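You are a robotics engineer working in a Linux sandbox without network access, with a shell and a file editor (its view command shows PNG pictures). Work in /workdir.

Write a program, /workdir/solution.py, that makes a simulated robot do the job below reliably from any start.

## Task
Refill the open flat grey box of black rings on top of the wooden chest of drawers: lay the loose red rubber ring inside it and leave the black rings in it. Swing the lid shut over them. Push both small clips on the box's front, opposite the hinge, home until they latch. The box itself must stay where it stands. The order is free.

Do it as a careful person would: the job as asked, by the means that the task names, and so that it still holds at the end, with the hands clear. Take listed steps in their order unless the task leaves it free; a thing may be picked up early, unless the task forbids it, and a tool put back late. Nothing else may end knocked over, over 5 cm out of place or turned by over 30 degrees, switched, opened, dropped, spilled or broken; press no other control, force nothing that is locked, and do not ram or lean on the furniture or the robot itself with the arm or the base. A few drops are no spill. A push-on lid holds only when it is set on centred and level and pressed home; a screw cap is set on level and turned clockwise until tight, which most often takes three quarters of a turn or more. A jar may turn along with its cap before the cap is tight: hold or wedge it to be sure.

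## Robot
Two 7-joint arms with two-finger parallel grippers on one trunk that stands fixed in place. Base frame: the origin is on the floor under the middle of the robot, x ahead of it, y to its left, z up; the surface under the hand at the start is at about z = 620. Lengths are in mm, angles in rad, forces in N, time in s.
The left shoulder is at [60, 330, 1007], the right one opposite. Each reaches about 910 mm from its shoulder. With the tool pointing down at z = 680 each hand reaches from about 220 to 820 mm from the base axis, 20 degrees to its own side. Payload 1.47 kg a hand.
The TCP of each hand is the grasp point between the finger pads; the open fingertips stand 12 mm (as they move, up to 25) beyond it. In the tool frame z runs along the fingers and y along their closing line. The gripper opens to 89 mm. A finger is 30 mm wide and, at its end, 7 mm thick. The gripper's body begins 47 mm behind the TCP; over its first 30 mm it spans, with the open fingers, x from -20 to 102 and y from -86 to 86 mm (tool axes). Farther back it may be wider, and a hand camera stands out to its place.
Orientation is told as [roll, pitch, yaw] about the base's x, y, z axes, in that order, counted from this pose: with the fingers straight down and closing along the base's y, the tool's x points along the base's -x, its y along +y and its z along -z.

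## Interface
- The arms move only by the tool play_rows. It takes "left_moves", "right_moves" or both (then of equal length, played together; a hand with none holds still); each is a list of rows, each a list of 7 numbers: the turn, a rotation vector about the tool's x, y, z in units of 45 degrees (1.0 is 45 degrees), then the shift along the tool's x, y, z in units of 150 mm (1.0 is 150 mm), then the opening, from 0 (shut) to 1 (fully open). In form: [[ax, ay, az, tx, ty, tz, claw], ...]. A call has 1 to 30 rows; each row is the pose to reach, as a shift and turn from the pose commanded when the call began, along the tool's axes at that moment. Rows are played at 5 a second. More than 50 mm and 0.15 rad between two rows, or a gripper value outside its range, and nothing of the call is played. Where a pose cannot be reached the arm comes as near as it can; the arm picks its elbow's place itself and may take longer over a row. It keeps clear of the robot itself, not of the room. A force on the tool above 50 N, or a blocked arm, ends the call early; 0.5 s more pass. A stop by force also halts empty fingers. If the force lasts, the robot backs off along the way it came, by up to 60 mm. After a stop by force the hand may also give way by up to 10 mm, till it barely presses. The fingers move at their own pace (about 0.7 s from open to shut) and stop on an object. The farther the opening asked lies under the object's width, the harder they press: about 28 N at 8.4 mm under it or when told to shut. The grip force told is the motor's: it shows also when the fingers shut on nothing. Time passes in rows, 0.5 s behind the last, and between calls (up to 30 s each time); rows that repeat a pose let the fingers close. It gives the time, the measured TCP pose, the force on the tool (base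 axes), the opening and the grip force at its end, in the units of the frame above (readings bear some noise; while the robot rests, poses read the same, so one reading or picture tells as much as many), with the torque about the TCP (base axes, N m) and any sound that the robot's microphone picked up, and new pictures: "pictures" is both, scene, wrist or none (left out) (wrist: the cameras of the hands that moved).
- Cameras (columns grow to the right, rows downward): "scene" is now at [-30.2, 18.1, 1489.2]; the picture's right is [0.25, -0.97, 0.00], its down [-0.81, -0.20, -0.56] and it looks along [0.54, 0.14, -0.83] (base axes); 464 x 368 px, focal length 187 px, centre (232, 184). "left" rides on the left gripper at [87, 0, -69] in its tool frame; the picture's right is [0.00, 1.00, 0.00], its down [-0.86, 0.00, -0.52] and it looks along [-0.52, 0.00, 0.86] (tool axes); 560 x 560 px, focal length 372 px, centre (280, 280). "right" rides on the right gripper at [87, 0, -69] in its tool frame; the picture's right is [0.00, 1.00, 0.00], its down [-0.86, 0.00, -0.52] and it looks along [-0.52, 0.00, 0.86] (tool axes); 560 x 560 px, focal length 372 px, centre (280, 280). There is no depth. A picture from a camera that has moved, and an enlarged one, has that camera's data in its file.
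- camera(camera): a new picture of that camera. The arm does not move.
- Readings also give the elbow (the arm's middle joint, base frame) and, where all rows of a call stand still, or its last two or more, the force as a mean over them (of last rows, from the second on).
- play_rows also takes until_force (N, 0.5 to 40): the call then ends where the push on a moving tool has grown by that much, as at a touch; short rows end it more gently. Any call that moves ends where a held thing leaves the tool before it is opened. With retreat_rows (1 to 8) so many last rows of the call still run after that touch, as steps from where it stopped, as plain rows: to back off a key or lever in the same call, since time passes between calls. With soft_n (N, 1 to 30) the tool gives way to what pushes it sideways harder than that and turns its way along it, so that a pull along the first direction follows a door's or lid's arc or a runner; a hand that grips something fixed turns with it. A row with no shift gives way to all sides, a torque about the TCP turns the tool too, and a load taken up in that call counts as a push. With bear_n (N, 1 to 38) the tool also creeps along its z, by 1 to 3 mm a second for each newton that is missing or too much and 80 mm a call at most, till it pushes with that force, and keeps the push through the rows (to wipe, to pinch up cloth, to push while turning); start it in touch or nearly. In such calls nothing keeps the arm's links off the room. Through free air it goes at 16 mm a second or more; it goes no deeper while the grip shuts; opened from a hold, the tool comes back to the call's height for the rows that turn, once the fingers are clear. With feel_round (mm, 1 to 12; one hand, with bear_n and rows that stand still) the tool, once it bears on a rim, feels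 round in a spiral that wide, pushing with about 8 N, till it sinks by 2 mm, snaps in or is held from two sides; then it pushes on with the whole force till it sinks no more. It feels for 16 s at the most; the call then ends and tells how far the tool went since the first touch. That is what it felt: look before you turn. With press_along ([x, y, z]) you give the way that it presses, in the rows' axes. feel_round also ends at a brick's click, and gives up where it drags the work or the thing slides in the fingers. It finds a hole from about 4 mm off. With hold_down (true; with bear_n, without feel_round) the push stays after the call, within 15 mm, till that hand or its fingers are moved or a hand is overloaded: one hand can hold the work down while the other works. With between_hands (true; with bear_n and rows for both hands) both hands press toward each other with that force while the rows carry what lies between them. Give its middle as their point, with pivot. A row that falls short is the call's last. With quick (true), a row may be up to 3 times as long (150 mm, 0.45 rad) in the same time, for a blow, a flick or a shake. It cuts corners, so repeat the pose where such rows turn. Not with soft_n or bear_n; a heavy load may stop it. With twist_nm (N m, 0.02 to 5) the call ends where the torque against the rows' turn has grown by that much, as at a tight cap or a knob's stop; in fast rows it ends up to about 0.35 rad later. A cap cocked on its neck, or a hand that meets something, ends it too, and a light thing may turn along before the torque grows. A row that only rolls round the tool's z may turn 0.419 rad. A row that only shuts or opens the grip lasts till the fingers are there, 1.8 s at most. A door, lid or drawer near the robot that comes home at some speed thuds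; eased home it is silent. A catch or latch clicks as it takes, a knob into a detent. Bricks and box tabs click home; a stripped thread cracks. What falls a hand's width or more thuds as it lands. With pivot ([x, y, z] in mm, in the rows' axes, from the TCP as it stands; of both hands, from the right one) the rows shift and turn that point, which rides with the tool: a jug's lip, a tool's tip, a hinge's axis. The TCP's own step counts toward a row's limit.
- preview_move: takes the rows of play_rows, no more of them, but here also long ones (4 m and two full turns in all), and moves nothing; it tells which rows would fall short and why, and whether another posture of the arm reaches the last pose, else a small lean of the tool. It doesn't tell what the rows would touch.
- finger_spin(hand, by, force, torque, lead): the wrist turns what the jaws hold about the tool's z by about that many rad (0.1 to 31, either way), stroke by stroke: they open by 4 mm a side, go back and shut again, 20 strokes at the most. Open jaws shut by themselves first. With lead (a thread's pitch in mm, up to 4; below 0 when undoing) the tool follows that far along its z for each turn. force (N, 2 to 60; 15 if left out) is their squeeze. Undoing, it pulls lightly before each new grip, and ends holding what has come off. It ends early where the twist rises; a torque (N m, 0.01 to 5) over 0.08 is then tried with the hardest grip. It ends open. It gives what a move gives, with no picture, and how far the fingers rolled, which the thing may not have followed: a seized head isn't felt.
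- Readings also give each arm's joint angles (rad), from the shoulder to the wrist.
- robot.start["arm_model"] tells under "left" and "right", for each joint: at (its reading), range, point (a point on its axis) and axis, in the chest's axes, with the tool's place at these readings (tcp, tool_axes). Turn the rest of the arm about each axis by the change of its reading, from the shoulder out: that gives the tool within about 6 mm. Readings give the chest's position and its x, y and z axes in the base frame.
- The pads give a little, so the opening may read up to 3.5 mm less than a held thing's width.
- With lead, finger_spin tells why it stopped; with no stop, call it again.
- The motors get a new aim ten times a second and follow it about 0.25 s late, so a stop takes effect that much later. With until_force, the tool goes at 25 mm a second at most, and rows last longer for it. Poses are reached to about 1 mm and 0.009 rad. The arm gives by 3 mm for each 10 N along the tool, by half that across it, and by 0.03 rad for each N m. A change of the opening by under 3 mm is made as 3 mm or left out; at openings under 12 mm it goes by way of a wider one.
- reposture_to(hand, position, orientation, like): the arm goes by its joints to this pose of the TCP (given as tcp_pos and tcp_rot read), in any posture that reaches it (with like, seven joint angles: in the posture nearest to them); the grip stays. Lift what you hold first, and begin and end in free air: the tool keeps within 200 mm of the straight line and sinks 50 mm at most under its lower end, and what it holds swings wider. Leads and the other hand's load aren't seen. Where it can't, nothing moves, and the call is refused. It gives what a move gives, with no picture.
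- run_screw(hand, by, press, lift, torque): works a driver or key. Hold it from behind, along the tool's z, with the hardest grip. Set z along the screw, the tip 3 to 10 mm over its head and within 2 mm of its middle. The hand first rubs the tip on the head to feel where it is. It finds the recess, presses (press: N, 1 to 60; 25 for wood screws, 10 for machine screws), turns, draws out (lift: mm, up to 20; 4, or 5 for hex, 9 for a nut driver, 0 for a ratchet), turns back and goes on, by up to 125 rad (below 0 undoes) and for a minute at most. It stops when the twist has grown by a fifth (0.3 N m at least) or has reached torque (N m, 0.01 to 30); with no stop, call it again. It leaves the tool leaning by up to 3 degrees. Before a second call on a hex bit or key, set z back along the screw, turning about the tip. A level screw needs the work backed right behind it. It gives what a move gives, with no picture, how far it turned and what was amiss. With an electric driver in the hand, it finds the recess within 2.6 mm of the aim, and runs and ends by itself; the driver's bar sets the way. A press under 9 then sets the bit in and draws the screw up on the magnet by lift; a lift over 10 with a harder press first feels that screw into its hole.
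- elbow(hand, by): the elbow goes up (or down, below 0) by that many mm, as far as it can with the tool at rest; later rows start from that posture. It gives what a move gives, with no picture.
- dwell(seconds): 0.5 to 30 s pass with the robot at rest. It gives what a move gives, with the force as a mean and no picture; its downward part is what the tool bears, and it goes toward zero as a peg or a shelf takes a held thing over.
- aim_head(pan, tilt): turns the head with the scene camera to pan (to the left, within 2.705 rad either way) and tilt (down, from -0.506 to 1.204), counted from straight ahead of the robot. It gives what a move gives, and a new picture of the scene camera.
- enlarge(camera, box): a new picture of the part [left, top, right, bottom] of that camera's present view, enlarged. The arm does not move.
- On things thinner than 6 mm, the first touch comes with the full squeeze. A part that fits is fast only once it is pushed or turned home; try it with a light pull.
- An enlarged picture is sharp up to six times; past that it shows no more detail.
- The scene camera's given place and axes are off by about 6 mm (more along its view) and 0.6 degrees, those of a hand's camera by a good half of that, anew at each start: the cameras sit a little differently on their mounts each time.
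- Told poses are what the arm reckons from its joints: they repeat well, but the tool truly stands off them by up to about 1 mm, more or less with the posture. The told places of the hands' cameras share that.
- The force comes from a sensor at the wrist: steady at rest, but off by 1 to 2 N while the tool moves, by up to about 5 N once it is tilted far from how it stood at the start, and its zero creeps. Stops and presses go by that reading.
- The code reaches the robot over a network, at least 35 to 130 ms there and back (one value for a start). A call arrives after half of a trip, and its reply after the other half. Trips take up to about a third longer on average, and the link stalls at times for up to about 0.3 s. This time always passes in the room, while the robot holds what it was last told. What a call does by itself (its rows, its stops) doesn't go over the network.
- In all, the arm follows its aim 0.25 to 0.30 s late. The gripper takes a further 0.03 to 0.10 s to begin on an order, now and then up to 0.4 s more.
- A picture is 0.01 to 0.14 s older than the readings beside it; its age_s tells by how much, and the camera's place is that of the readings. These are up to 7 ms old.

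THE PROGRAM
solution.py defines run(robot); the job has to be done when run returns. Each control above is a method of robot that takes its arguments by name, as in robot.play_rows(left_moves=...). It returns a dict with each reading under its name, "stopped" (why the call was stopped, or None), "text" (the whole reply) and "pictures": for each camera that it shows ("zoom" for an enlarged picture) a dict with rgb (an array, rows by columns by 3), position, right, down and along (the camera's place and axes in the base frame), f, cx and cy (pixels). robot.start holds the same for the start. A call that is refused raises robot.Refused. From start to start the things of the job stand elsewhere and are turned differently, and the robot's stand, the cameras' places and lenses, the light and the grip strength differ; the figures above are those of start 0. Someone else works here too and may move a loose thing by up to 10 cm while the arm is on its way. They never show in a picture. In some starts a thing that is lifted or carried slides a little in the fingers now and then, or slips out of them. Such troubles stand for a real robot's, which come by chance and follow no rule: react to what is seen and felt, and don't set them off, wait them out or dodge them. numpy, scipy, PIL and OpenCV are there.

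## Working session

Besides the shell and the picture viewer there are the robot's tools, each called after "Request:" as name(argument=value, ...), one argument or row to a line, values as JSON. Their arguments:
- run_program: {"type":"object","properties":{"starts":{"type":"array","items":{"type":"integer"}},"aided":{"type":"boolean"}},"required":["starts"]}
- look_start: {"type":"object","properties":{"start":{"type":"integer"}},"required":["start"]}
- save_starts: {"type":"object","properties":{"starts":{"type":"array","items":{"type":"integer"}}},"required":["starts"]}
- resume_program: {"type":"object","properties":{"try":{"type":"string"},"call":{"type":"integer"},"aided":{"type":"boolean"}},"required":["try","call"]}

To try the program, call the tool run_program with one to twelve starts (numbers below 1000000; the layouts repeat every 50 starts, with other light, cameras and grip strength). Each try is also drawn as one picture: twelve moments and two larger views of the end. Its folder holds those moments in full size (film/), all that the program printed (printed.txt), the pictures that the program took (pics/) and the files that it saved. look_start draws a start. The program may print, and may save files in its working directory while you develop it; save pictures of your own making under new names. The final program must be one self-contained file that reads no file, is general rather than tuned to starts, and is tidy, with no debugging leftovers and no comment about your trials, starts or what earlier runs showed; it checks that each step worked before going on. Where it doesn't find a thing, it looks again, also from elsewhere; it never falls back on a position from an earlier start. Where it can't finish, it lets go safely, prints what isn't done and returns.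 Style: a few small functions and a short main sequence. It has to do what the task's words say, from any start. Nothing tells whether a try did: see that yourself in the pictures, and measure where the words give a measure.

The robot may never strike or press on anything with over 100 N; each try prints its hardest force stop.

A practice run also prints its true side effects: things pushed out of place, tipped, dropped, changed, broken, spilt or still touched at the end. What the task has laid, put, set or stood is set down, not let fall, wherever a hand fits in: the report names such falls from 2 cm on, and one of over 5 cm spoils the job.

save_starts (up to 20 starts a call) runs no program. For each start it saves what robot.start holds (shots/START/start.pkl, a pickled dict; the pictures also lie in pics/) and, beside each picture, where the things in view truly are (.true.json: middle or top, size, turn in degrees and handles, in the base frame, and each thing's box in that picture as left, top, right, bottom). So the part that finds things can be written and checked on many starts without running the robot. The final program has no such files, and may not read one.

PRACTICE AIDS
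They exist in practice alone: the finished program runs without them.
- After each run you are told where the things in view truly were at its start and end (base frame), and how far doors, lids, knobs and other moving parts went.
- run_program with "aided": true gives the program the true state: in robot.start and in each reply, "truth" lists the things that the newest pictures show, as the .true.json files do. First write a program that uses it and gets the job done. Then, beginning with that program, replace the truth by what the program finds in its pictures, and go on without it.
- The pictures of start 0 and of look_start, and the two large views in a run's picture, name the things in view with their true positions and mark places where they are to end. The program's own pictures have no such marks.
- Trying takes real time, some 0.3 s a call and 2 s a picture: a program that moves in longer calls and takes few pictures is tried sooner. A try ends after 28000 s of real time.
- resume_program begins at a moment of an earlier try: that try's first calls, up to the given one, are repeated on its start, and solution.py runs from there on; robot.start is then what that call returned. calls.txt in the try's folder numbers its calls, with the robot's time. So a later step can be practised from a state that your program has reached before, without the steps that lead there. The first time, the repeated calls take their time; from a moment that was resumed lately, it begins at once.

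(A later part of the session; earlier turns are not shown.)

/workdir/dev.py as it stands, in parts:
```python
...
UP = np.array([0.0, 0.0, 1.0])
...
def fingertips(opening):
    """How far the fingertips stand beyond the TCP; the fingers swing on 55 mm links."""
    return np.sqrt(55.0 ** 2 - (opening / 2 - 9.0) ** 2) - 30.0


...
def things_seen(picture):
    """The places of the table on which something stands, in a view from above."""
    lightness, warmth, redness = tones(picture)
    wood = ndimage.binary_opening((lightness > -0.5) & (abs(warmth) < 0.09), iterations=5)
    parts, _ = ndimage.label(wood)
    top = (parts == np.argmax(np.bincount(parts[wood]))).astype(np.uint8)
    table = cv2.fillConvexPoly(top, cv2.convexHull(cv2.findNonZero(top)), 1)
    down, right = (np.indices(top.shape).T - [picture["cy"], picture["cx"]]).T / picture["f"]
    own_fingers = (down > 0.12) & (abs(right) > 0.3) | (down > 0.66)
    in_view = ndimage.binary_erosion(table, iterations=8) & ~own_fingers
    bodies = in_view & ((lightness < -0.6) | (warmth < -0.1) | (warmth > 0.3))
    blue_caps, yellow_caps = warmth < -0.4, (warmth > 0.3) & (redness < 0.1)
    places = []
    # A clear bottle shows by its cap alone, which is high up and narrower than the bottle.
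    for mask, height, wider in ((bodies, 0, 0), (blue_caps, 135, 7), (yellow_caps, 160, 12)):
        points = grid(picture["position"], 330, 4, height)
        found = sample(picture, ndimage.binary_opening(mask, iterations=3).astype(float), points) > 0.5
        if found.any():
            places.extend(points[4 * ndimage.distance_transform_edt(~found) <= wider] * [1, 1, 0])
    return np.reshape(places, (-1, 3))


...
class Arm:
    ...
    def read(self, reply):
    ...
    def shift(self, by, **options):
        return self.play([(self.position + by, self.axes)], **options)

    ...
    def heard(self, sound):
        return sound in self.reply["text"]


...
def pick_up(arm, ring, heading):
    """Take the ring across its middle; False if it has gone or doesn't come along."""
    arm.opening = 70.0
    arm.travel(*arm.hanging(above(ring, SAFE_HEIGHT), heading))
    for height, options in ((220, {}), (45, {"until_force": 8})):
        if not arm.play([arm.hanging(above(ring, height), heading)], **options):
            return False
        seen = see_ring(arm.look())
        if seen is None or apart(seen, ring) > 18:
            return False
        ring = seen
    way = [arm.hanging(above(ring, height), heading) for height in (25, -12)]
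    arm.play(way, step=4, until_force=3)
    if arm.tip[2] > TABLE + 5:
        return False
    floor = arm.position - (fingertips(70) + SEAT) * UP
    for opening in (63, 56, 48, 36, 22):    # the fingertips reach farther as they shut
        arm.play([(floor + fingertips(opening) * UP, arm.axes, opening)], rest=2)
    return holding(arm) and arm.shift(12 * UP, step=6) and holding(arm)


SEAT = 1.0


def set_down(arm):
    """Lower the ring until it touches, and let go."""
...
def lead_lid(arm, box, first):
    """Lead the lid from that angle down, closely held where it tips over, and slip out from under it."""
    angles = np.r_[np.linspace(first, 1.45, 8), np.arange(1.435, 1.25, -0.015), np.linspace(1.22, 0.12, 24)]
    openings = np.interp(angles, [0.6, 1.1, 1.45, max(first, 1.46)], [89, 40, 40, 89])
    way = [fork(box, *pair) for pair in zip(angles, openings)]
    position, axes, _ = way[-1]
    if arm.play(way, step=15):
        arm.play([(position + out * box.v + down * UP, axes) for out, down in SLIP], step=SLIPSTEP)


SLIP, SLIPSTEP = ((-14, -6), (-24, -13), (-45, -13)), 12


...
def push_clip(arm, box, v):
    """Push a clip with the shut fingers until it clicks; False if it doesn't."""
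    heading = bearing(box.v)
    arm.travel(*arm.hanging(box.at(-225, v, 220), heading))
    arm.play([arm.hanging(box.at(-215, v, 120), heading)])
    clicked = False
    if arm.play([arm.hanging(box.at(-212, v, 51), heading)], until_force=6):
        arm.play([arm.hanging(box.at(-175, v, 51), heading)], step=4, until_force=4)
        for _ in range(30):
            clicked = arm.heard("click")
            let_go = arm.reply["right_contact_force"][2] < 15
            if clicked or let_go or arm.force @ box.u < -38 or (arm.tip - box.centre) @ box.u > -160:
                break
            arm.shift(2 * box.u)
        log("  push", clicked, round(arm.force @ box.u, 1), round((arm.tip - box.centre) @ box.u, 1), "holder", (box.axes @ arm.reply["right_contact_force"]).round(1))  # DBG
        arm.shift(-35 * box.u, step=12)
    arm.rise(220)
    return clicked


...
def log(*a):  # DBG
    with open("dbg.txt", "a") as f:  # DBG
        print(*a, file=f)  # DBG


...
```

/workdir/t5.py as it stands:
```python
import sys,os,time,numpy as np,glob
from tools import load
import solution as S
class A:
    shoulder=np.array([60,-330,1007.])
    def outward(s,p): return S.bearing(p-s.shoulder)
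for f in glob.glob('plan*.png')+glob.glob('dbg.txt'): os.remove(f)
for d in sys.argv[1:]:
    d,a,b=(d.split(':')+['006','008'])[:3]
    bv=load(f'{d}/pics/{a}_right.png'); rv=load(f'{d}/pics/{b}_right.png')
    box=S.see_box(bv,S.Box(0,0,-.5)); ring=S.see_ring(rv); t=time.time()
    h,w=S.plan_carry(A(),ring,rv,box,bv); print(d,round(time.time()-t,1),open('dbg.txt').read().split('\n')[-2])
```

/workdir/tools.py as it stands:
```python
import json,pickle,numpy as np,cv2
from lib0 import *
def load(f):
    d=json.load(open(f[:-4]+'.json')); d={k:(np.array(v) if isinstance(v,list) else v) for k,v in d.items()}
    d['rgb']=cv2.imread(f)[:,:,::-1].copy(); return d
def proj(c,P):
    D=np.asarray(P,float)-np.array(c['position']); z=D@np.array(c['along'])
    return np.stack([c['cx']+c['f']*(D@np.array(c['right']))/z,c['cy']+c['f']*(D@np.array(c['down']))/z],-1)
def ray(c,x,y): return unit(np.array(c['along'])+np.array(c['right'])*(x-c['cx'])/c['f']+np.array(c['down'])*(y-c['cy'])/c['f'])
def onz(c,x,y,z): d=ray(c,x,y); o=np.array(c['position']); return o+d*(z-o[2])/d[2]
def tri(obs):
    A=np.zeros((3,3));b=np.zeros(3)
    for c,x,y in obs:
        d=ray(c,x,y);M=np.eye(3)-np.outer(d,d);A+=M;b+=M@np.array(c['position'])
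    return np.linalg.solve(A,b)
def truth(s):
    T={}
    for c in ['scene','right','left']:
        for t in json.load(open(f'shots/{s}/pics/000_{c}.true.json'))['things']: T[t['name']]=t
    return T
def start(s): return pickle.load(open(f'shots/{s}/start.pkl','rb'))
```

View /workdir/o.png

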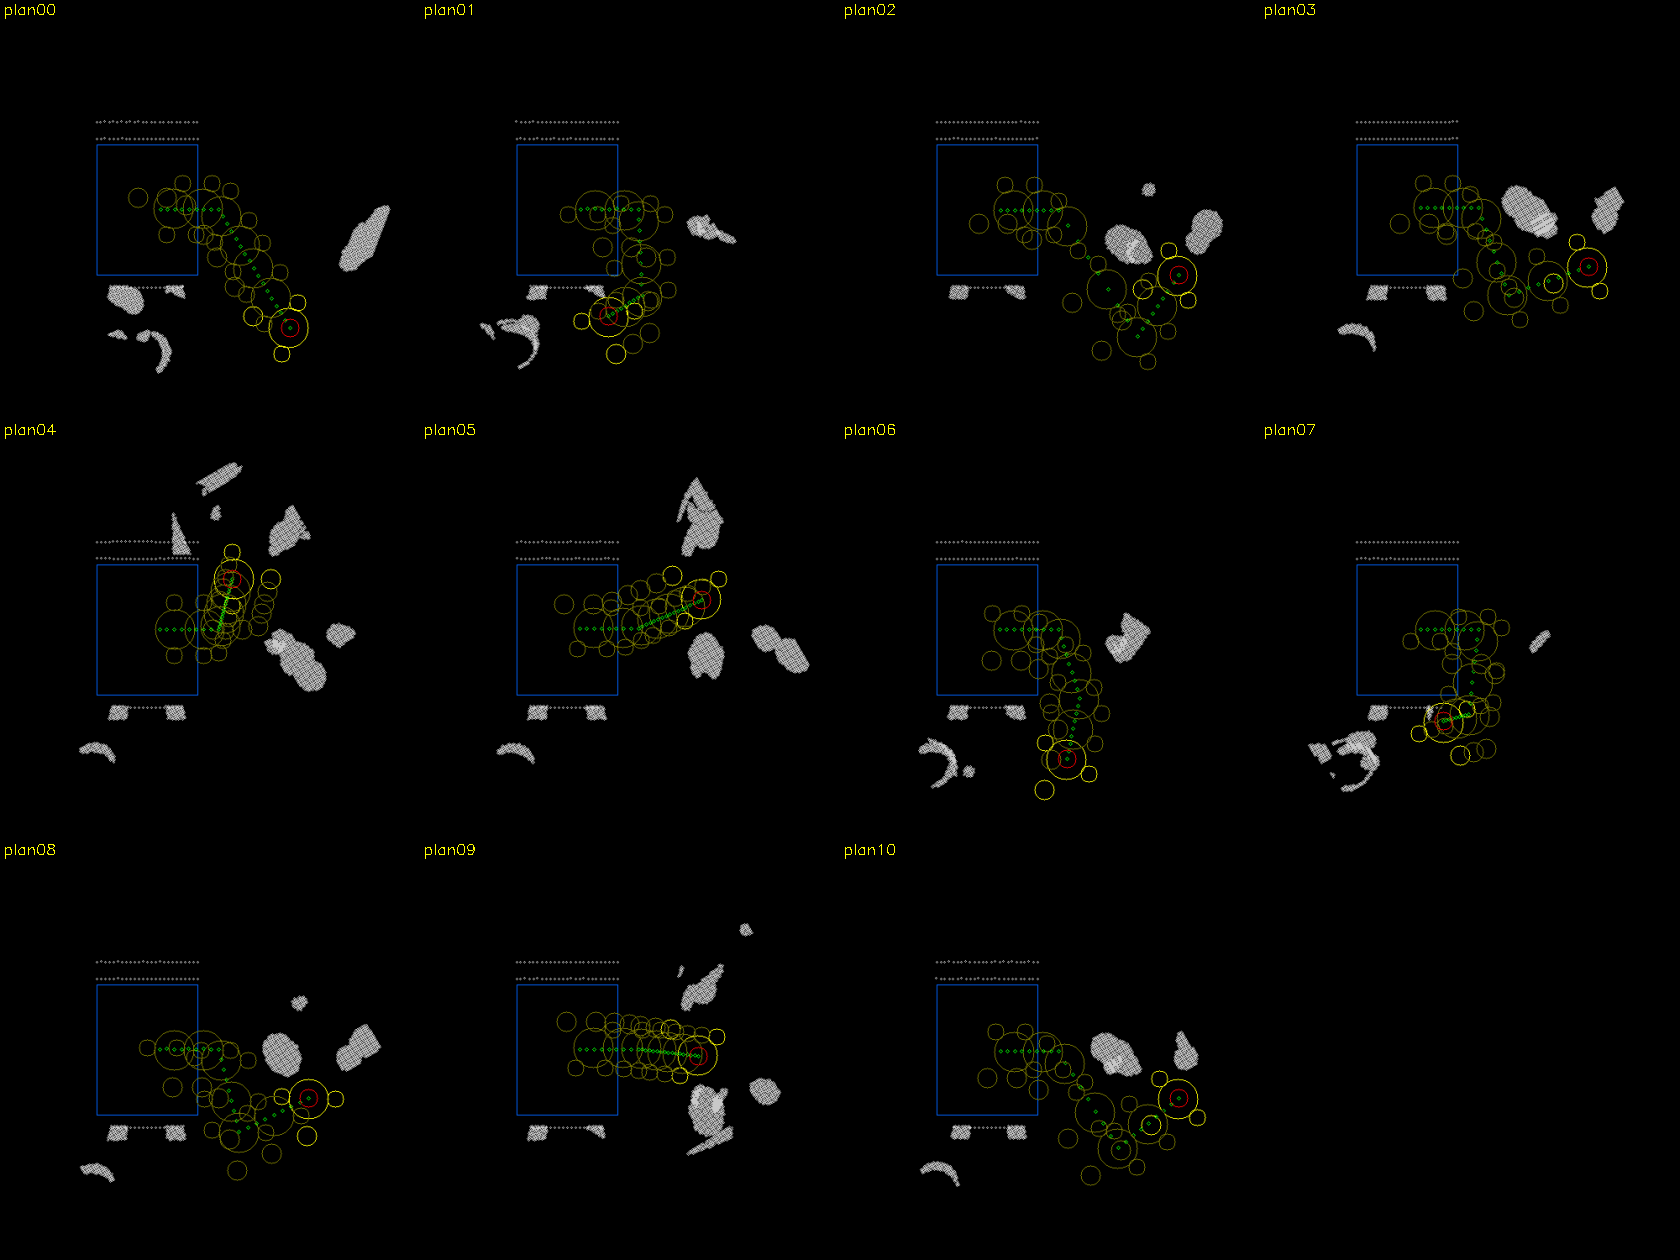

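View /workdir/o2.png

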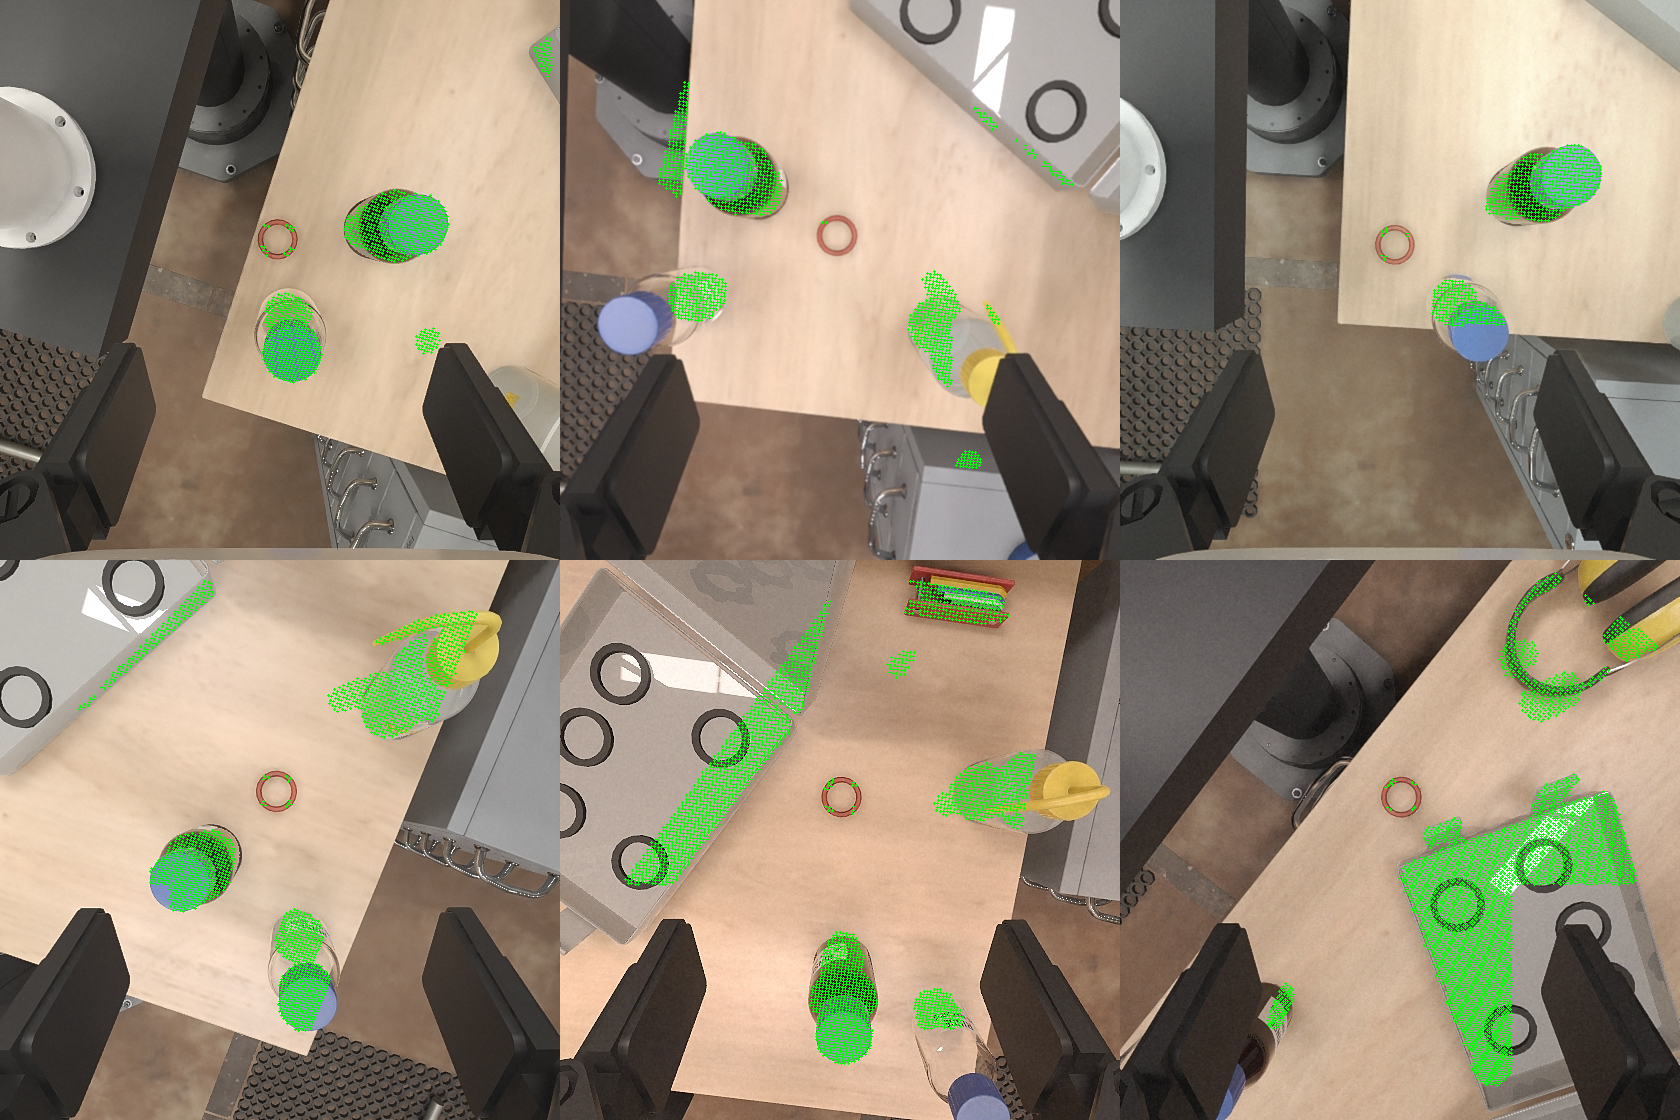

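```bash
cd /workdir && python3 - <<'EOF'
s=open('dev.py').read()
def rep(a,b):
    global s
    assert s.count(a)==1,a
    s=s.replace(a,b)
rep('''    bodies = in_view & ((lightness < -0.6) | (warmth < -0.1) | (warmth > 0.3))
    blue_caps, yellow_caps = warmth < -0.4, (warmth > 0.3) & (redness < 0.1)
''','''    blue_caps, yellow_caps = warmth < -0.43, (warmth > 0.3) & (redness < 0.1)
    bodies = in_view & ~blue_caps & ((lightness < -0.6) | (warmth < -0.1) | (warmth > 0.3))
''')
rep('''(fingertips(70) + SEAT) * UP''','''(fingertips(70) + 1) * UP''')
rep('''SEAT = 1.0


''','')
rep('''for out, down in SLIP], step=SLIPSTEP)


SLIP, SLIPSTEP = ((-14, -6), (-24, -13), (-45, -13)), 12
''','''for out, down in slip_out], step=12)
''')
rep('''    position, axes, _ = way[-1]
''','''    position, axes, _ = way[-1]
    slip_out = (-14, -6), (-24, -13), (-45, -13)
''')
rep('''        arm.shift(-35 * box.u, step=12)
''','''        clicked = arm.heard("click")
        arm.shift(-35 * box.u, step=12)
        clicked |= arm.heard("click")
''')
rep('''            clicked = arm.heard("click")
            let_go = arm.reply["right_contact_force"][2] < 15
            if clicked or let_go or arm.force''','''            let_go = arm.reply["right_contact_force"][2] < 15
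            if arm.heard("click") or let_go or arm.force''')
rep('''log("  push", clicked,''','''log("  push", arm.heard("click"),''')
open('dev.py','w').write(s)
EOF
cp dev.py solution.py; python3 t5.py runs/015_start0 runs/012_start11 runs/015_start2 runs/013_start10 runs/015_start15 runs/015_start20 runs/013_start23 runs/013_start27 runs/013_start28 runs/015_start3 runs/015_start33
```

```text
runs/015_start0 0.5   heading 49 low True 35.0 35.0
runs/012_start11 0.5   heading 161 low True 3.4 1.6
runs/015_start2 0.6   heading 157 low True 11.9 10.9
runs/013_start10 0.6   heading 85 low True 34.5 25.9
runs/015_start15 0.6   heading -121 low True 33.5 12.6
runs/015_start20 0.6   heading 21 low True 26.1 26.1
runs/013_start23 0.6   heading 113 low True 35.0 35.0
runs/013_start27 0.5   heading 176 low True -16.1 -15.7
runs/013_start28 0.5   heading 147 low True 23.3 22.8
runs/015_start3 0.7   heading 14 low True 20.9 20.9
runs/015_start33 0.5   heading 133 low True 25.2 24.3
```

Request:
run_program(
  starts=[1,4,5,6,8,9,12,13,14,16,17,18],
)

```text
start 1: the program ran to its end; ended at 238 s after 105 calls; force stops 0; side effects: none; picture: runs/018_start1/film.png
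truly, at the start (base frame, mm): silicone seal middle [587.0, -169.0, 623.0], turned -7.0 degrees; seal box middle [647.0, 58.0, 640.0], turned -121.0 degrees; seal box lid middle [847.0, -61.0, 803.0], turned to 110.0 degrees (shut 0.0, open 110.0); seal box left clip middle [528.0, 198.0, 664.0], turned to 30.0 degrees (shut 0.0, open 80.0); seal box right clip middle [467.0, 95.0, 664.0], turned to 30.0 degrees (shut 0.0, open 80.0)
truly, at the end (base frame, mm): silicone seal middle [637.0, 31.0, 626.0], turned -176.0 degrees; seal box middle [647.0, 59.0, 640.0], turned -121.0 degrees; seal box lid middle [647.0, 59.0, 681.0], turned to -0.0 degrees (shut 0.0, open 110.0); seal box left clip middle [540.0, 192.0, 668.0], turned to 0.0 degrees (shut 0.0, open 80.0); seal box right clip middle [478.0, 89.0, 668.0], turned to 0.0 degrees (shut 0.0, open 80.0); cap middle [390.0, -339.0, 749.0], turned 90.0 degrees; cap middle [450.0, -209.0, 749.0], turned 140.0 degrees; sample bottle middle [390.0, -339.0, 688.0], turned 90.0 degrees; ear defenders middle [450.0, 361.0, 661.0], turned 160.0 degrees
truly, parts that move: seal box lid turns from 0 (shut) to 110 (open) degrees: 110 at the start, -0 to 110 on the way, -0 at the end; seal box left clip turns from 0 (shut) to 80 (open) degrees: 30 at the start, 0 to 30.1 on the way, 0 at the end; seal box right clip turns from 0 (shut) to 80 (open) degrees: 30 at the start, -0 to 30.1 on the way, 0 at the end; top sheet stock chest drawer slides from 0 (shut) to 613 (open) mm: 0 at the start, 0 to 0 on the way, 0 at the end; second sheet stock chest drawer slides from 0 (shut) to 613 (open) mm: 0 at the start, 0 to 0 on the way, 0 at the end; third sheet stock chest drawer slides from 0 (shut) to 613 (open) mm: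 0 at the start, 0 to 0 on the way, 0 at the end; counting scale pan slides from -3 (shut) to 14 (open) mm: 0 at the start, 0 to 0 on the way, 0 at the end

start 4: the program ran to its end; ended at 187 s after 84 calls; force stops 0; side effects: none; picture: runs/018_start4/film.png
truly, at the start (base frame, mm): silicone seal middle [372.0, -133.0, 623.0], turned 87.0 degrees; seal box middle [647.0, -79.0, 640.0], turned -121.0 degrees; seal box lid middle [847.0, -198.0, 803.0], turned to 110.0 degrees (shut 0.0, open 110.0); seal box left clip middle [528.0, 61.0, 664.0], turned to 30.0 degrees (shut 0.0, open 80.0); seal box right clip middle [467.0, -42.0, 664.0], turned to 30.0 degrees (shut 0.0, open 80.0); cap middle [450.0, -346.0, 749.0], turned 140.0 degrees
truly, at the end (base frame, mm): silicone seal middle [634.0, -105.0, 626.0], turned 87.0 degrees; seal box middle [647.0, -78.0, 640.0], turned -121.0 degrees; seal box lid middle [647.0, -78.0, 681.0], turned to -0.0 degrees (shut 0.0, open 110.0); seal box left clip middle [540.0, 56.0, 668.0], turned to 0.0 degrees (shut 0.0, open 80.0); seal box right clip middle [478.0, -47.0, 668.0], turned to 0.0 degrees (shut 0.0, open 80.0); cap middle [390.0, -476.0, 749.0], turned 90.0 degrees; cap middle [450.0, -346.0, 749.0], turned 140.0 degrees; sample bottle middle [390.0, -476.0, 688.0], turned 90.0 degrees; reagent bottle middle [450.0, -346.0, 688.0], turned 140.0 degrees
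truly, parts that move: seal box lid turns from 0 (shut) to 110 (open) degrees: 110 at the start, -0 to 110 on the way, -0 at the end; seal box left clip turns from 0 (shut) to 80 (open) degrees: 30 at the start, -0 to 30.1 on the way, 0 at the end; seal box right clip turns from 0 (shut) to 80 (open) degrees: 30 at the start, -0 to 30.1 on the way, 0 at the end; top sheet stock chest drawer slides from 0 (shut) to 613 (open) mm: 0 at the start, 0 to 0 on the way, 0 at the end; second sheet stock chest drawer slides from 0 (shut) to 613 (open) mm: 0 at the start, 0 to 0 on the way, 0 at the end; third sheet stock chest drawer slides from 0 (shut) to 613 (open) mm: 0 at the start, 0 to 0 on the way, 0 at the end; counting scale pan slides from -3 (shut) to 14 (open) mm: 0 at the start, 0 to 0 on the way, 0 at the end; battery charger switch turns from 0 (shut) to 90 (open) degrees: 0 at the start, 0 to 0 on the way, 0 at the end

start 5: the program ran to its end; ended at 186 s after 86 calls; force stops 0; side effects: none; picture: runs/018_start5/film.png
truly, at the start (base frame, mm): silicone seal middle [299.0, -178.0, 623.0], turned 135.0 degrees; seal box middle [647.0, 82.0, 640.0], turned -121.0 degrees; seal box lid middle [847.0, -37.0, 803.0], turned to 110.0 degrees (shut 0.0, open 110.0); seal box left clip middle [528.0, 222.0, 664.0], turned to 30.0 degrees (shut 0.0, open 80.0); seal box right clip middle [467.0, 119.0, 664.0], turned to 30.0 degrees (shut 0.0, open 80.0); cap middle [450.0, -185.0, 749.0], turned 140.0 degrees; cap middle [390.0, -315.0, 749.0], turned 90.0 degrees
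truly, at the end (base frame, mm): seal box middle [647.0, 83.0, 640.0], turned -121.0 degrees; seal box lid middle [647.0, 83.0, 681.0], turned to -0.0 degrees (shut 0.0, open 110.0); seal box left clip middle [540.0, 217.0, 668.0], turned to 0.0 degrees (shut 0.0, open 80.0); seal box right clip middle [479.0, 114.0, 668.0], turned to 0.0 degrees (shut 0.0, open 80.0); cap middle [390.0, -315.0, 749.0], turned 90.0 degrees; cap middle [450.0, -185.0, 749.0], turned 140.0 degrees; sample bottle middle [390.0, -315.0, 688.0], turned 90.0 degrees; ear defenders middle [450.0, 385.0, 661.0], turned 160.0 degrees
truly, parts that move: seal box lid turns from 0 (shut) to 110 (open) degrees: 110 at the start, -0 to 110 on the way, -0 at the end; seal box left clip turns from 0 (shut) to 80 (open) degrees: 30 at the start, -0 to 30.1 on the way, 0 at the end; seal box right clip turns from 0 (shut) to 80 (open) degrees: 30 at the start, 0 to 30.1 on the way, 0 at the end; top sheet stock chest drawer slides from 0 (shut) to 613 (open) mm: 0 at the start, 0 to 0 on the way, 0 at the end; second sheet stock chest drawer slides from 0 (shut) to 613 (open) mm: 0 at the start, 0 to 0 on the way, 0 at the end; third sheet stock chest drawer slides from 0 (shut) to 613 (open) mm: 0 at the start, 0 to 0 on the way, 0 at the end; battery charger switch turns from 0 (shut) to 90 (open) degrees: 0 at the start, 0 to 0 on the way, 0 at the end

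start 6: the program ran to its end; ended at 187 s after 84 calls; force stops 0; side effects: none; picture: runs/018_start6/film.png
truly, at the start (base frame, mm): silicone seal middle [608.0, -349.0, 623.0], turned 104.0 degrees; seal box middle [647.0, -65.0, 640.0], turned -121.0 degrees; seal box lid middle [847.0, -184.0, 803.0], turned to 110.0 degrees (shut 0.0, open 110.0); seal box left clip middle [528.0, 75.0, 664.0], turned to 30.0 degrees (shut 0.0, open 80.0); seal box right clip middle [467.0, -28.0, 664.0], turned to 30.0 degrees (shut 0.0, open 80.0)
truly, at the end (base frame, mm): silicone seal middle [637.0, -92.0, 626.0], turned 108.0 degrees; seal box middle [647.0, -63.0, 640.0], turned -121.0 degrees; seal box lid middle [647.0, -63.0, 681.0], turned to -0.0 degrees (shut 0.0, open 110.0); seal box left clip middle [541.0, 71.0, 668.0], turned to 0.0 degrees (shut 0.0, open 80.0); seal box right clip middle [479.0, -31.0, 668.0], turned to 0.0 degrees (shut 0.0, open 80.0); cap middle [390.0, -462.0, 749.0], turned 90.0 degrees; cap middle [450.0, -332.0, 749.0], turned 140.0 degrees; sample bottle middle [390.0, -462.0, 688.0], turned 90.0 degrees; reagent bottle middle [450.0, -332.0, 688.0], turned 140.0 degrees
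truly, parts that move: seal box lid turns from 0 (shut) to 110 (open) degrees: 110 at the start, -0 to 110 on the way, -0 at the end; seal box left clip turns from 0 (shut) to 80 (open) degrees: 30 at the start, 0 to 30.1 on the way, 0 at the end; seal box right clip turns from 0 (shut) to 80 (open) degrees: 30 at the start, -0 to 30.1 on the way, 0 at the end; top sheet stock chest drawer slides from 0 (shut) to 613 (open) mm: 0 at the start, 0 to 0 on the way, 0 at the end; second sheet stock chest drawer slides from 0 (shut) to 613 (open) mm: 0 at the start, 0 to 0 on the way, 0 at the end; third sheet stock chest drawer slides from 0 (shut) to 613 (open) mm: 0 at the start, 0 to 0 on the way, 0 at the end; counting scale pan slides from -3 (shut) to 14 (open) mm: 0 at the start, 0 to 0 on the way, 0 at the end; battery charger switch turns from 0 (shut) to 90 (open) degrees: 0 at the start, 0 to 0 on the way, 0 at the end

start 8: the program ran to its end; ended at 183 s after 83 calls; force stops 0; side effects: none; picture: runs/018_start8/film.png
truly, at the start (base frame, mm): silicone seal middle [338.0, -157.0, 623.0], turned -159.0 degrees; seal box middle [638.0, -50.0, 640.0], turned -120.0 degrees; seal box lid middle [840.0, -166.0, 803.0], turned to 110.0 degrees (shut 0.0, open 110.0); seal box left clip middle [518.0, 89.0, 664.0], turned to 30.0 degrees (shut 0.0, open 80.0); seal box right clip middle [458.0, -15.0, 664.0], turned to 30.0 degrees (shut 0.0, open 80.0); cap middle [438.0, -320.0, 749.0], turned 140.0 degrees
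truly, at the end (base frame, mm): silicone seal middle [627.0, -77.0, 626.0], turned -161.0 degrees; seal box middle [639.0, -48.0, 640.0], turned -120.0 degrees; seal box lid middle [639.0, -48.0, 681.0], turned to -0.0 degrees (shut 0.0, open 110.0); seal box left clip middle [530.0, 84.0, 668.0], turned to 0.0 degrees (shut 0.0, open 80.0); seal box right clip middle [470.0, -20.0, 668.0], turned to 0.0 degrees (shut 0.0, open 80.0); cap middle [378.0, -450.0, 749.0], turned 90.0 degrees; cap middle [438.0, -320.0, 749.0], turned 140.0 degrees; sample bottle middle [378.0, -450.0, 688.0], turned 90.0 degrees; reagent bottle middle [438.0, -320.0, 688.0], turned 140.0 degrees
truly, parts that move: seal box lid turns from 0 (shut) to 110 (open) degrees: 110 at the start, -0 to 110 on the way, -0 at the end; seal box left clip turns from 0 (shut) to 80 (open) degrees: 30 at the start, 0 to 30.1 on the way, 0 at the end; seal box right clip turns from 0 (shut) to 80 (open) degrees: 30 at the start, -0 to 30.1 on the way, 0 at the end; top sheet stock chest drawer slides from 0 (shut) to 613 (open) mm: 0 at the start, 0 to 0 on the way, 0 at the end; second sheet stock chest drawer slides from 0 (shut) to 613 (open) mm: 0 at the start, 0 to 0 on the way, 0 at the end; third sheet stock chest drawer slides from 0 (shut) to 613 (open) mm: 0 at the start, 0 to 0 on the way, 0 at the end; counting scale pan slides from -3 (shut) to 14 (open) mm: 0 at the start, 0 to 0 on the way, 0 at the end; battery charger switch turns from 0 (shut) to 90 (open) degrees: 0 at the start, 0 to 0 on the way, 0 at the end

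start 9: the program ran to its end; ended at 183 s after 85 calls; force stops 0; side effects: none; picture: runs/018_start9/film.png
truly, at the start (base frame, mm): silicone seal middle [291.0, -229.0, 623.0], turned -153.0 degrees; seal box middle [587.0, 0.0, 640.0], turned -120.0 degrees; seal box lid middle [789.0, -116.0, 803.0], turned to 110.0 degrees (shut 0.0, open 110.0); seal box left clip middle [467.0, 139.0, 664.0], turned to 30.0 degrees (shut 0.0, open 80.0); seal box right clip middle [407.0, 35.0, 664.0], turned to 30.0 degrees (shut 0.0, open 80.0); cap middle [387.0, -270.0, 749.0], turned 140.0 degrees
truly, at the end (base frame, mm): seal box middle [587.0, 2.0, 640.0], turned -120.0 degrees; seal box lid middle [587.0, 2.0, 681.0], turned to -0.0 degrees (shut 0.0, open 110.0); seal box left clip middle [479.0, 134.0, 668.0], turned to 0.0 degrees (shut 0.0, open 80.0); seal box right clip middle [419.0, 30.0, 668.0], turned to 0.0 degrees (shut 0.0, open 80.0); cap middle [327.0, -400.0, 749.0], turned 90.0 degrees; cap middle [387.0, -270.0, 749.0], turned 140.0 degrees; sample bottle middle [327.0, -400.0, 688.0], turned 90.0 degrees; reagent bottle middle [387.0, -270.0, 688.0], turned 140.0 degrees; ear defenders middle [387.0, 300.0, 661.0], turned 160.0 degrees
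truly, parts that move: seal box lid turns from 0 (shut) to 110 (open) degrees: 110 at the start, -0 to 110 on the way, -0 at the end; seal box left clip turns from 0 (shut) to 80 (open) degrees: 30 at the start, 0 to 30.1 on the way, 0 at the end; seal box right clip turns from 0 (shut) to 80 (open) degrees: 30 at the start, 0 to 30.1 on the way, 0 at the end; top sheet stock chest drawer slides from 0 (shut) to 613 (open) mm: 0 at the start, 0 to 0 on the way, 0 at the end; second sheet stock chest drawer slides from 0 (shut) to 613 (open) mm: 0 at the start, 0 to 0 on the way, 0 at the end; third sheet stock chest drawer slides from 0 (shut) to 613 (open) mm: 0 at the start, 0 to 0 on the way, 0 at the end; counting scale pan slides from -3 (shut) to 14 (open) mm: 0 at the start, 0 to 0 on the way, 0 at the end; battery charger switch turns from 0 (shut) to 90 (open) degrees: 0 at the start, 0 to 0 on the way, 0 at the end

start 12: the program ran to its end; ended at 188 s after 87 calls; force stops 1, the hardest at 50 N; side effects: none; picture: runs/018_start12/film.png
truly, at the start (base frame, mm): silicone seal middle [293.0, 10.0, 623.0], turned -15.0 degrees; seal box middle [647.0, 72.0, 640.0], turned -121.0 degrees; seal box lid middle [847.0, -47.0, 803.0], turned to 110.0 degrees (shut 0.0, open 110.0); seal box left clip middle [528.0, 212.0, 664.0], turned to 30.0 degrees (shut 0.0, open 80.0); seal box right clip middle [467.0, 109.0, 664.0], turned to 30.0 degrees (shut 0.0, open 80.0)
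truly, at the end (base frame, mm): silicone seal middle [638.0, 45.0, 626.0], turned -28.0 degrees; seal box middle [647.0, 74.0, 640.0], turned -121.0 degrees; seal box lid middle [647.0, 74.0, 681.0], turned to -0.0 degrees (shut 0.0, open 110.0); seal box left clip middle [540.0, 208.0, 668.0], turned to 0.0 degrees (shut 0.0, open 80.0); seal box right clip middle [479.0, 105.0, 668.0], turned to 0.0 degrees (shut 0.0, open 80.0); cap middle [390.0, -325.0, 749.0], turned 90.0 degrees; cap middle [450.0, -195.0, 749.0], turned 140.0 degrees; sample bottle middle [390.0, -325.0, 688.0], turned 90.0 degrees; ear defenders middle [450.0, 375.0, 661.0], turned 160.0 degrees
truly, parts that move: seal box lid turns from 0 (shut) to 110 (open) degrees: 110 at the start, -0 to 110 on the way, -0 at the end; seal box left clip turns from 0 (shut) to 80 (open) degrees: 30 at the start, -0 to 30.1 on the way, 0 at the end; seal box right clip turns from 0 (shut) to 80 (open) degrees: 30 at the start, -0 to 30.1 on the way, 0 at the end; top sheet stock chest drawer slides from 0 (shut) to 613 (open) mm: 0 at the start, 0 to 0 on the way, 0 at the end; second sheet stock chest drawer slides from 0 (shut) to 613 (open) mm: 0 at the start, 0 to 0 on the way, 0 at the end; third sheet stock chest drawer slides from 0 (shut) to 613 (open) mm: 0 at the start, 0 to 0 on the way, 0 at the end; counting scale pan slides from -3 (shut) to 14 (open) mm: 0 at the start, 0 to 0 on the way, 0 at the end

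start 13: the program ran to its end; ended at 176 s after 83 calls; force stops 0; side effects: none; picture: runs/018_start13/film.png
truly, at the start (base frame, mm): silicone seal middle [565.0, -359.0, 623.0], turned 96.0 degrees; seal box middle [647.0, -59.0, 640.0], turned -121.0 degrees; seal box lid middle [847.0, -178.0, 803.0], turned to 110.0 degrees (shut 0.0, open 110.0); seal box left clip middle [528.0, 81.0, 664.0], turned to 30.0 degrees (shut 0.0, open 80.0); seal box right clip middle [467.0, -22.0, 664.0], turned to 30.0 degrees (shut 0.0, open 80.0)
truly, at the end (base frame, mm): silicone seal middle [634.0, -82.0, 626.0], turned 89.0 degrees; seal box middle [647.0, -57.0, 640.0], turned -121.0 degrees; seal box lid middle [647.0, -57.0, 681.0], turned to -0.0 degrees (shut 0.0, open 110.0); seal box left clip middle [541.0, 77.0, 668.0], turned to 0.0 degrees (shut 0.0, open 80.0); seal box right clip middle [479.0, -26.0, 668.0], turned to 0.0 degrees (shut 0.0, open 80.0); cap middle [390.0, -456.0, 749.0], turned 90.0 degrees; cap middle [450.0, -326.0, 749.0], turned 140.0 degrees; sample bottle middle [390.0, -456.0, 688.0], turned 90.0 degrees; reagent bottle middle [450.0, -326.0, 688.0], turned 140.0 degrees
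truly, parts that move: seal box lid turns from 0 (shut) to 110 (open) degrees: 110 at the start, -0 to 110 on the way, -0 at the end; seal box left clip turns from 0 (shut) to 80 (open) degrees: 30 at the start, -0 to 30.1 on the way, 0 at the end; seal box right clip turns from 0 (shut) to 80 (open) degrees: 30 at the start, -0 to 30.1 on the way, 0 at the end; top sheet stock chest drawer slides from 0 (shut) to 613 (open) mm: 0 at the start, 0 to 0 on the way, 0 at the end; second sheet stock chest drawer slides from 0 (shut) to 613 (open) mm: 0 at the start, 0 to 0 on the way, 0 at the end; third sheet stock chest drawer slides from 0 (shut) to 613 (open) mm: 0 at the start, 0 to 0 on the way, 0 at the end; counting scale pan slides from -3 (shut) to 14 (open) mm: 0 at the start, 0 to 0 on the way, 0 at the end; battery charger switch turns from 0 (shut) to 90 (open) degrees: 0 at the start, 0 to 0 on the way, 0 at the end

start 14: the program ran to its end; ended at 192 s after 85 calls; force stops 1, the hardest at 50 N; side effects: none; picture: runs/018_start14/film.png
truly, at the start (base frame, mm): silicone seal middle [292.0, -264.0, 623.0], turned 144.0 degrees; seal box middle [647.0, 39.0, 640.0], turned -121.0 degrees; seal box lid middle [847.0, -80.0, 803.0], turned to 110.0 degrees (shut 0.0, open 110.0); seal box left clip middle [528.0, 179.0, 664.0], turned to 30.0 degrees (shut 0.0, open 80.0); seal box right clip middle [467.0, 76.0, 664.0], turned to 30.0 degrees (shut 0.0, open 80.0)
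truly, at the end (base frame, mm): seal box middle [647.0, 40.0, 640.0], turned -121.0 degrees; seal box lid middle [647.0, 40.0, 681.0], turned to -0.0 degrees (shut 0.0, open 110.0); seal box left clip middle [540.0, 174.0, 668.0], turned to 0.0 degrees (shut 0.0, open 80.0); seal box right clip middle [479.0, 71.0, 668.0], turned to 0.0 degrees (shut 0.0, open 80.0); cap middle [390.0, -358.0, 749.0], turned 90.0 degrees; cap middle [450.0, -228.0, 749.0], turned 140.0 degrees; sample bottle middle [390.0, -358.0, 688.0], turned 90.0 degrees; ear defenders middle [450.0, 342.0, 661.0], turned 160.0 degrees
truly, parts that move: seal box lid turns from 0 (shut) to 110 (open) degrees: 110 at the start, -0 to 110 on the way, -0 at the end; seal box left clip turns from 0 (shut) to 80 (open) degrees: 30 at the start, -0 to 30.1 on the way, 0 at the end; seal box right clip turns from 0 (shut) to 80 (open) degrees: 30 at the start, 0 to 30.1 on the way, 0 at the end; top sheet stock chest drawer slides from 0 (shut) to 613 (open) mm: 0 at the start, 0 to 0 on the way, 0 at the end; second sheet stock chest drawer slides from 0 (shut) to 613 (open) mm: 0 at the start, 0 to 0 on the way, 0 at the end; third sheet stock chest drawer slides from 0 (shut) to 613 (open) mm: 0 at the start, 0 to 0 on the way, 0 at the end

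start 16: the program ran to its end; ended at 185 s after 81 calls; force stops 0; side effects: none; picture: runs/018_start16/film.png
truly, at the start (base frame, mm): silicone seal middle [589.0, -368.0, 623.0], turned 102.0 degrees; seal box middle [647.0, -92.0, 640.0], turned -121.0 degrees; seal box lid middle [847.0, -211.0, 803.0], turned to 110.0 degrees (shut 0.0, open 110.0); seal box left clip middle [528.0, 48.0, 664.0], turned to 30.0 degrees (shut 0.0, open 80.0); seal box right clip middle [467.0, -55.0, 664.0], turned to 30.0 degrees (shut 0.0, open 80.0); cap middle [450.0, -359.0, 749.0], turned 140.0 degrees
truly, at the end (base frame, mm): silicone seal middle [802.0, -78.0, 626.0], turned 155.0 degrees; seal box middle [647.0, -91.0, 640.0], turned -121.0 degrees; seal box lid middle [647.0, -91.0, 681.0], turned to -0.0 degrees (shut 0.0, open 110.0); seal box left clip middle [541.0, 43.0, 668.0], turned to 0.0 degrees (shut 0.0, open 80.0); seal box right clip middle [479.0, -60.0, 668.0], turned to 0.0 degrees (shut 0.0, open 80.0); cap middle [390.0, -489.0, 749.0], turned 90.0 degrees; cap middle [450.0, -359.0, 749.0], turned 140.0 degrees; sample bottle middle [390.0, -489.0, 688.0], turned 90.0 degrees; reagent bottle middle [450.0, -359.0, 688.0], turned 140.0 degrees
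truly, parts that move: seal box lid turns from 0 (shut) to 110 (open) degrees: 110 at the start, -0 to 110 on the way, -0 at the end; seal box left clip turns from 0 (shut) to 80 (open) degrees: 30 at the start, -0 to 30.1 on the way, 0 at the end; seal box right clip turns from 0 (shut) to 80 (open) degrees: 30 at the start, 0 to 30.1 on the way, 0 at the end; top sheet stock chest drawer slides from 0 (shut) to 613 (open) mm: 0 at the start, 0 to 0 on the way, 0 at the end; second sheet stock chest drawer slides from 0 (shut) to 613 (open) mm: 0 at the start, 0 to 0 on the way, 0 at the end; third sheet stock chest drawer slides from 0 (shut) to 613 (open) mm: 0 at the start, 0 to 0 on the way, 0 at the end; counting scale pan slides from -3 (shut) to 14 (open) mm: 0 at the start, 0 to 0 on the way, 0 at the end

start 17: the program ran to its end; ended at 188 s after 86 calls; force stops 0; side effects: none; picture: runs/018_start17/film.png
truly, at the start (base frame, mm): silicone seal middle [352.0, 153.0, 623.0], turned 32.0 degrees; seal box middle [647.0, 78.0, 640.0], turned -121.0 degrees; seal box lid middle [847.0, -41.0, 803.0], turned to 110.0 degrees (shut 0.0, open 110.0); seal box left clip middle [528.0, 218.0, 664.0], turned to 30.0 degrees (shut 0.0, open 80.0); seal box right clip middle [467.0, 115.0, 664.0], turned to 30.0 degrees (shut 0.0, open 80.0); cap middle [450.0, -189.0, 749.0], turned 140.0 degrees
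truly, at the end (base frame, mm): silicone seal middle [633.0, 53.0, 626.0], turned 32.0 degrees; seal box middle [647.0, 79.0, 640.0], turned -121.0 degrees; seal box lid middle [647.0, 79.0, 681.0], turned to -0.0 degrees (shut 0.0, open 110.0); seal box left clip middle [540.0, 213.0, 668.0], turned to 0.0 degrees (shut 0.0, open 80.0); seal box right clip middle [479.0, 110.0, 668.0], turned to 0.0 degrees (shut 0.0, open 80.0); cap middle [390.0, -319.0, 749.0], turned 90.0 degrees; cap middle [450.0, -189.0, 749.0], turned 140.0 degrees; sample bottle middle [390.0, -319.0, 688.0], turned 90.0 degrees; ear defenders middle [450.0, 381.0, 661.0], turned 160.0 degrees
truly, parts that move: seal box lid turns from 0 (shut) to 110 (open) degrees: 110 at the start, -0 to 110 on the way, -0 at the end; seal box left clip turns from 0 (shut) to 80 (open) degrees: 30 at the start, -0 to 30.1 on the way, 0 at the end; seal box right clip turns from 0 (shut) to 80 (open) degrees: 30 at the start, -0 to 30 on the way, 0 at the end; top sheet stock chest drawer slides from 0 (shut) to 613 (open) mm: 0 at the start, 0 to 0 on the way, 0 at the end; second sheet stock chest drawer slides from 0 (shut) to 613 (open) mm: 0 at the start, 0 to 0 on the way, 0 at the end; third sheet stock chest drawer slides from 0 (shut) to 613 (open) mm: 0 at the start, 0 to 0 on the way, 0 at the end; counting scale pan slides from -3 (shut) to 14 (open) mm: 0 at the start, 0 to 0 on the way, 0 at the end; battery charger switch turns from 0 (shut) to 90 (open) degrees: 0 at the start, 0 to 0 on the way, 0 at the end

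start 18: the program ran to its end; ended at 183 s after 85 calls; force stops 1, the hardest at 50 N; side effects: none; picture: runs/018_start18/film.png
truly, at the start (base frame, mm): silicone seal middle [305.0, -278.0, 623.0], turned 71.0 degrees; seal box middle [647.0, -44.0, 640.0], turned -121.0 degrees; seal box lid middle [847.0, -163.0, 803.0], turned to 110.0 degrees (shut 0.0, open 110.0); seal box left clip middle [528.0, 96.0, 664.0], turned to 30.0 degrees (shut 0.0, open 80.0); seal box right clip middle [467.0, -7.0, 664.0], turned to 30.0 degrees (shut 0.0, open 80.0); cap middle [450.0, -311.0, 749.0], turned 140.0 degrees
truly, at the end (base frame, mm): silicone seal middle [632.0, -70.0, 626.0], turned 68.0 degrees; seal box middle [647.0, -43.0, 640.0], turned -121.0 degrees; seal box lid middle [647.0, -43.0, 681.0], turned to -0.0 degrees (shut 0.0, open 110.0); seal box left clip middle [540.0, 90.0, 668.0], turned to 0.0 degrees (shut 0.0, open 80.0); seal box right clip middle [478.0, -13.0, 668.0], turned to 0.0 degrees (shut 0.0, open 80.0); cap middle [390.0, -441.0, 749.0], turned 90.0 degrees; cap middle [450.0, -311.0, 749.0], turned 140.0 degrees; sample bottle middle [390.0, -441.0, 688.0], turned 90.0 degrees; reagent bottle middle [450.0, -311.0, 688.0], turned 140.0 degrees
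truly, parts that move: seal box lid turns from 0 (shut) to 110 (open) degrees: 110 at the start, -0 to 110 on the way, -0 at the end; seal box left clip turns from 0 (shut) to 80 (open) degrees: 30 at the start, -0 to 30.1 on the way, 0 at the end; seal box right clip turns from 0 (shut) to 80 (open) degrees: 30 at the start, 0 to 30.1 on the way, 0 at the end; top sheet stock chest drawer slides from 0 (shut) to 613 (open) mm: 0 at the start, 0 to 0 on the way, 0 at the end; second sheet stock chest drawer slides from 0 (shut) to 613 (open) mm: 0 at the start, 0 to 0 on the way, 0 at the end; third sheet stock chest drawer slides from 0 (shut) to 613 (open) mm: 0 at the start, 0 to 0 on the way, 0 at the end
```

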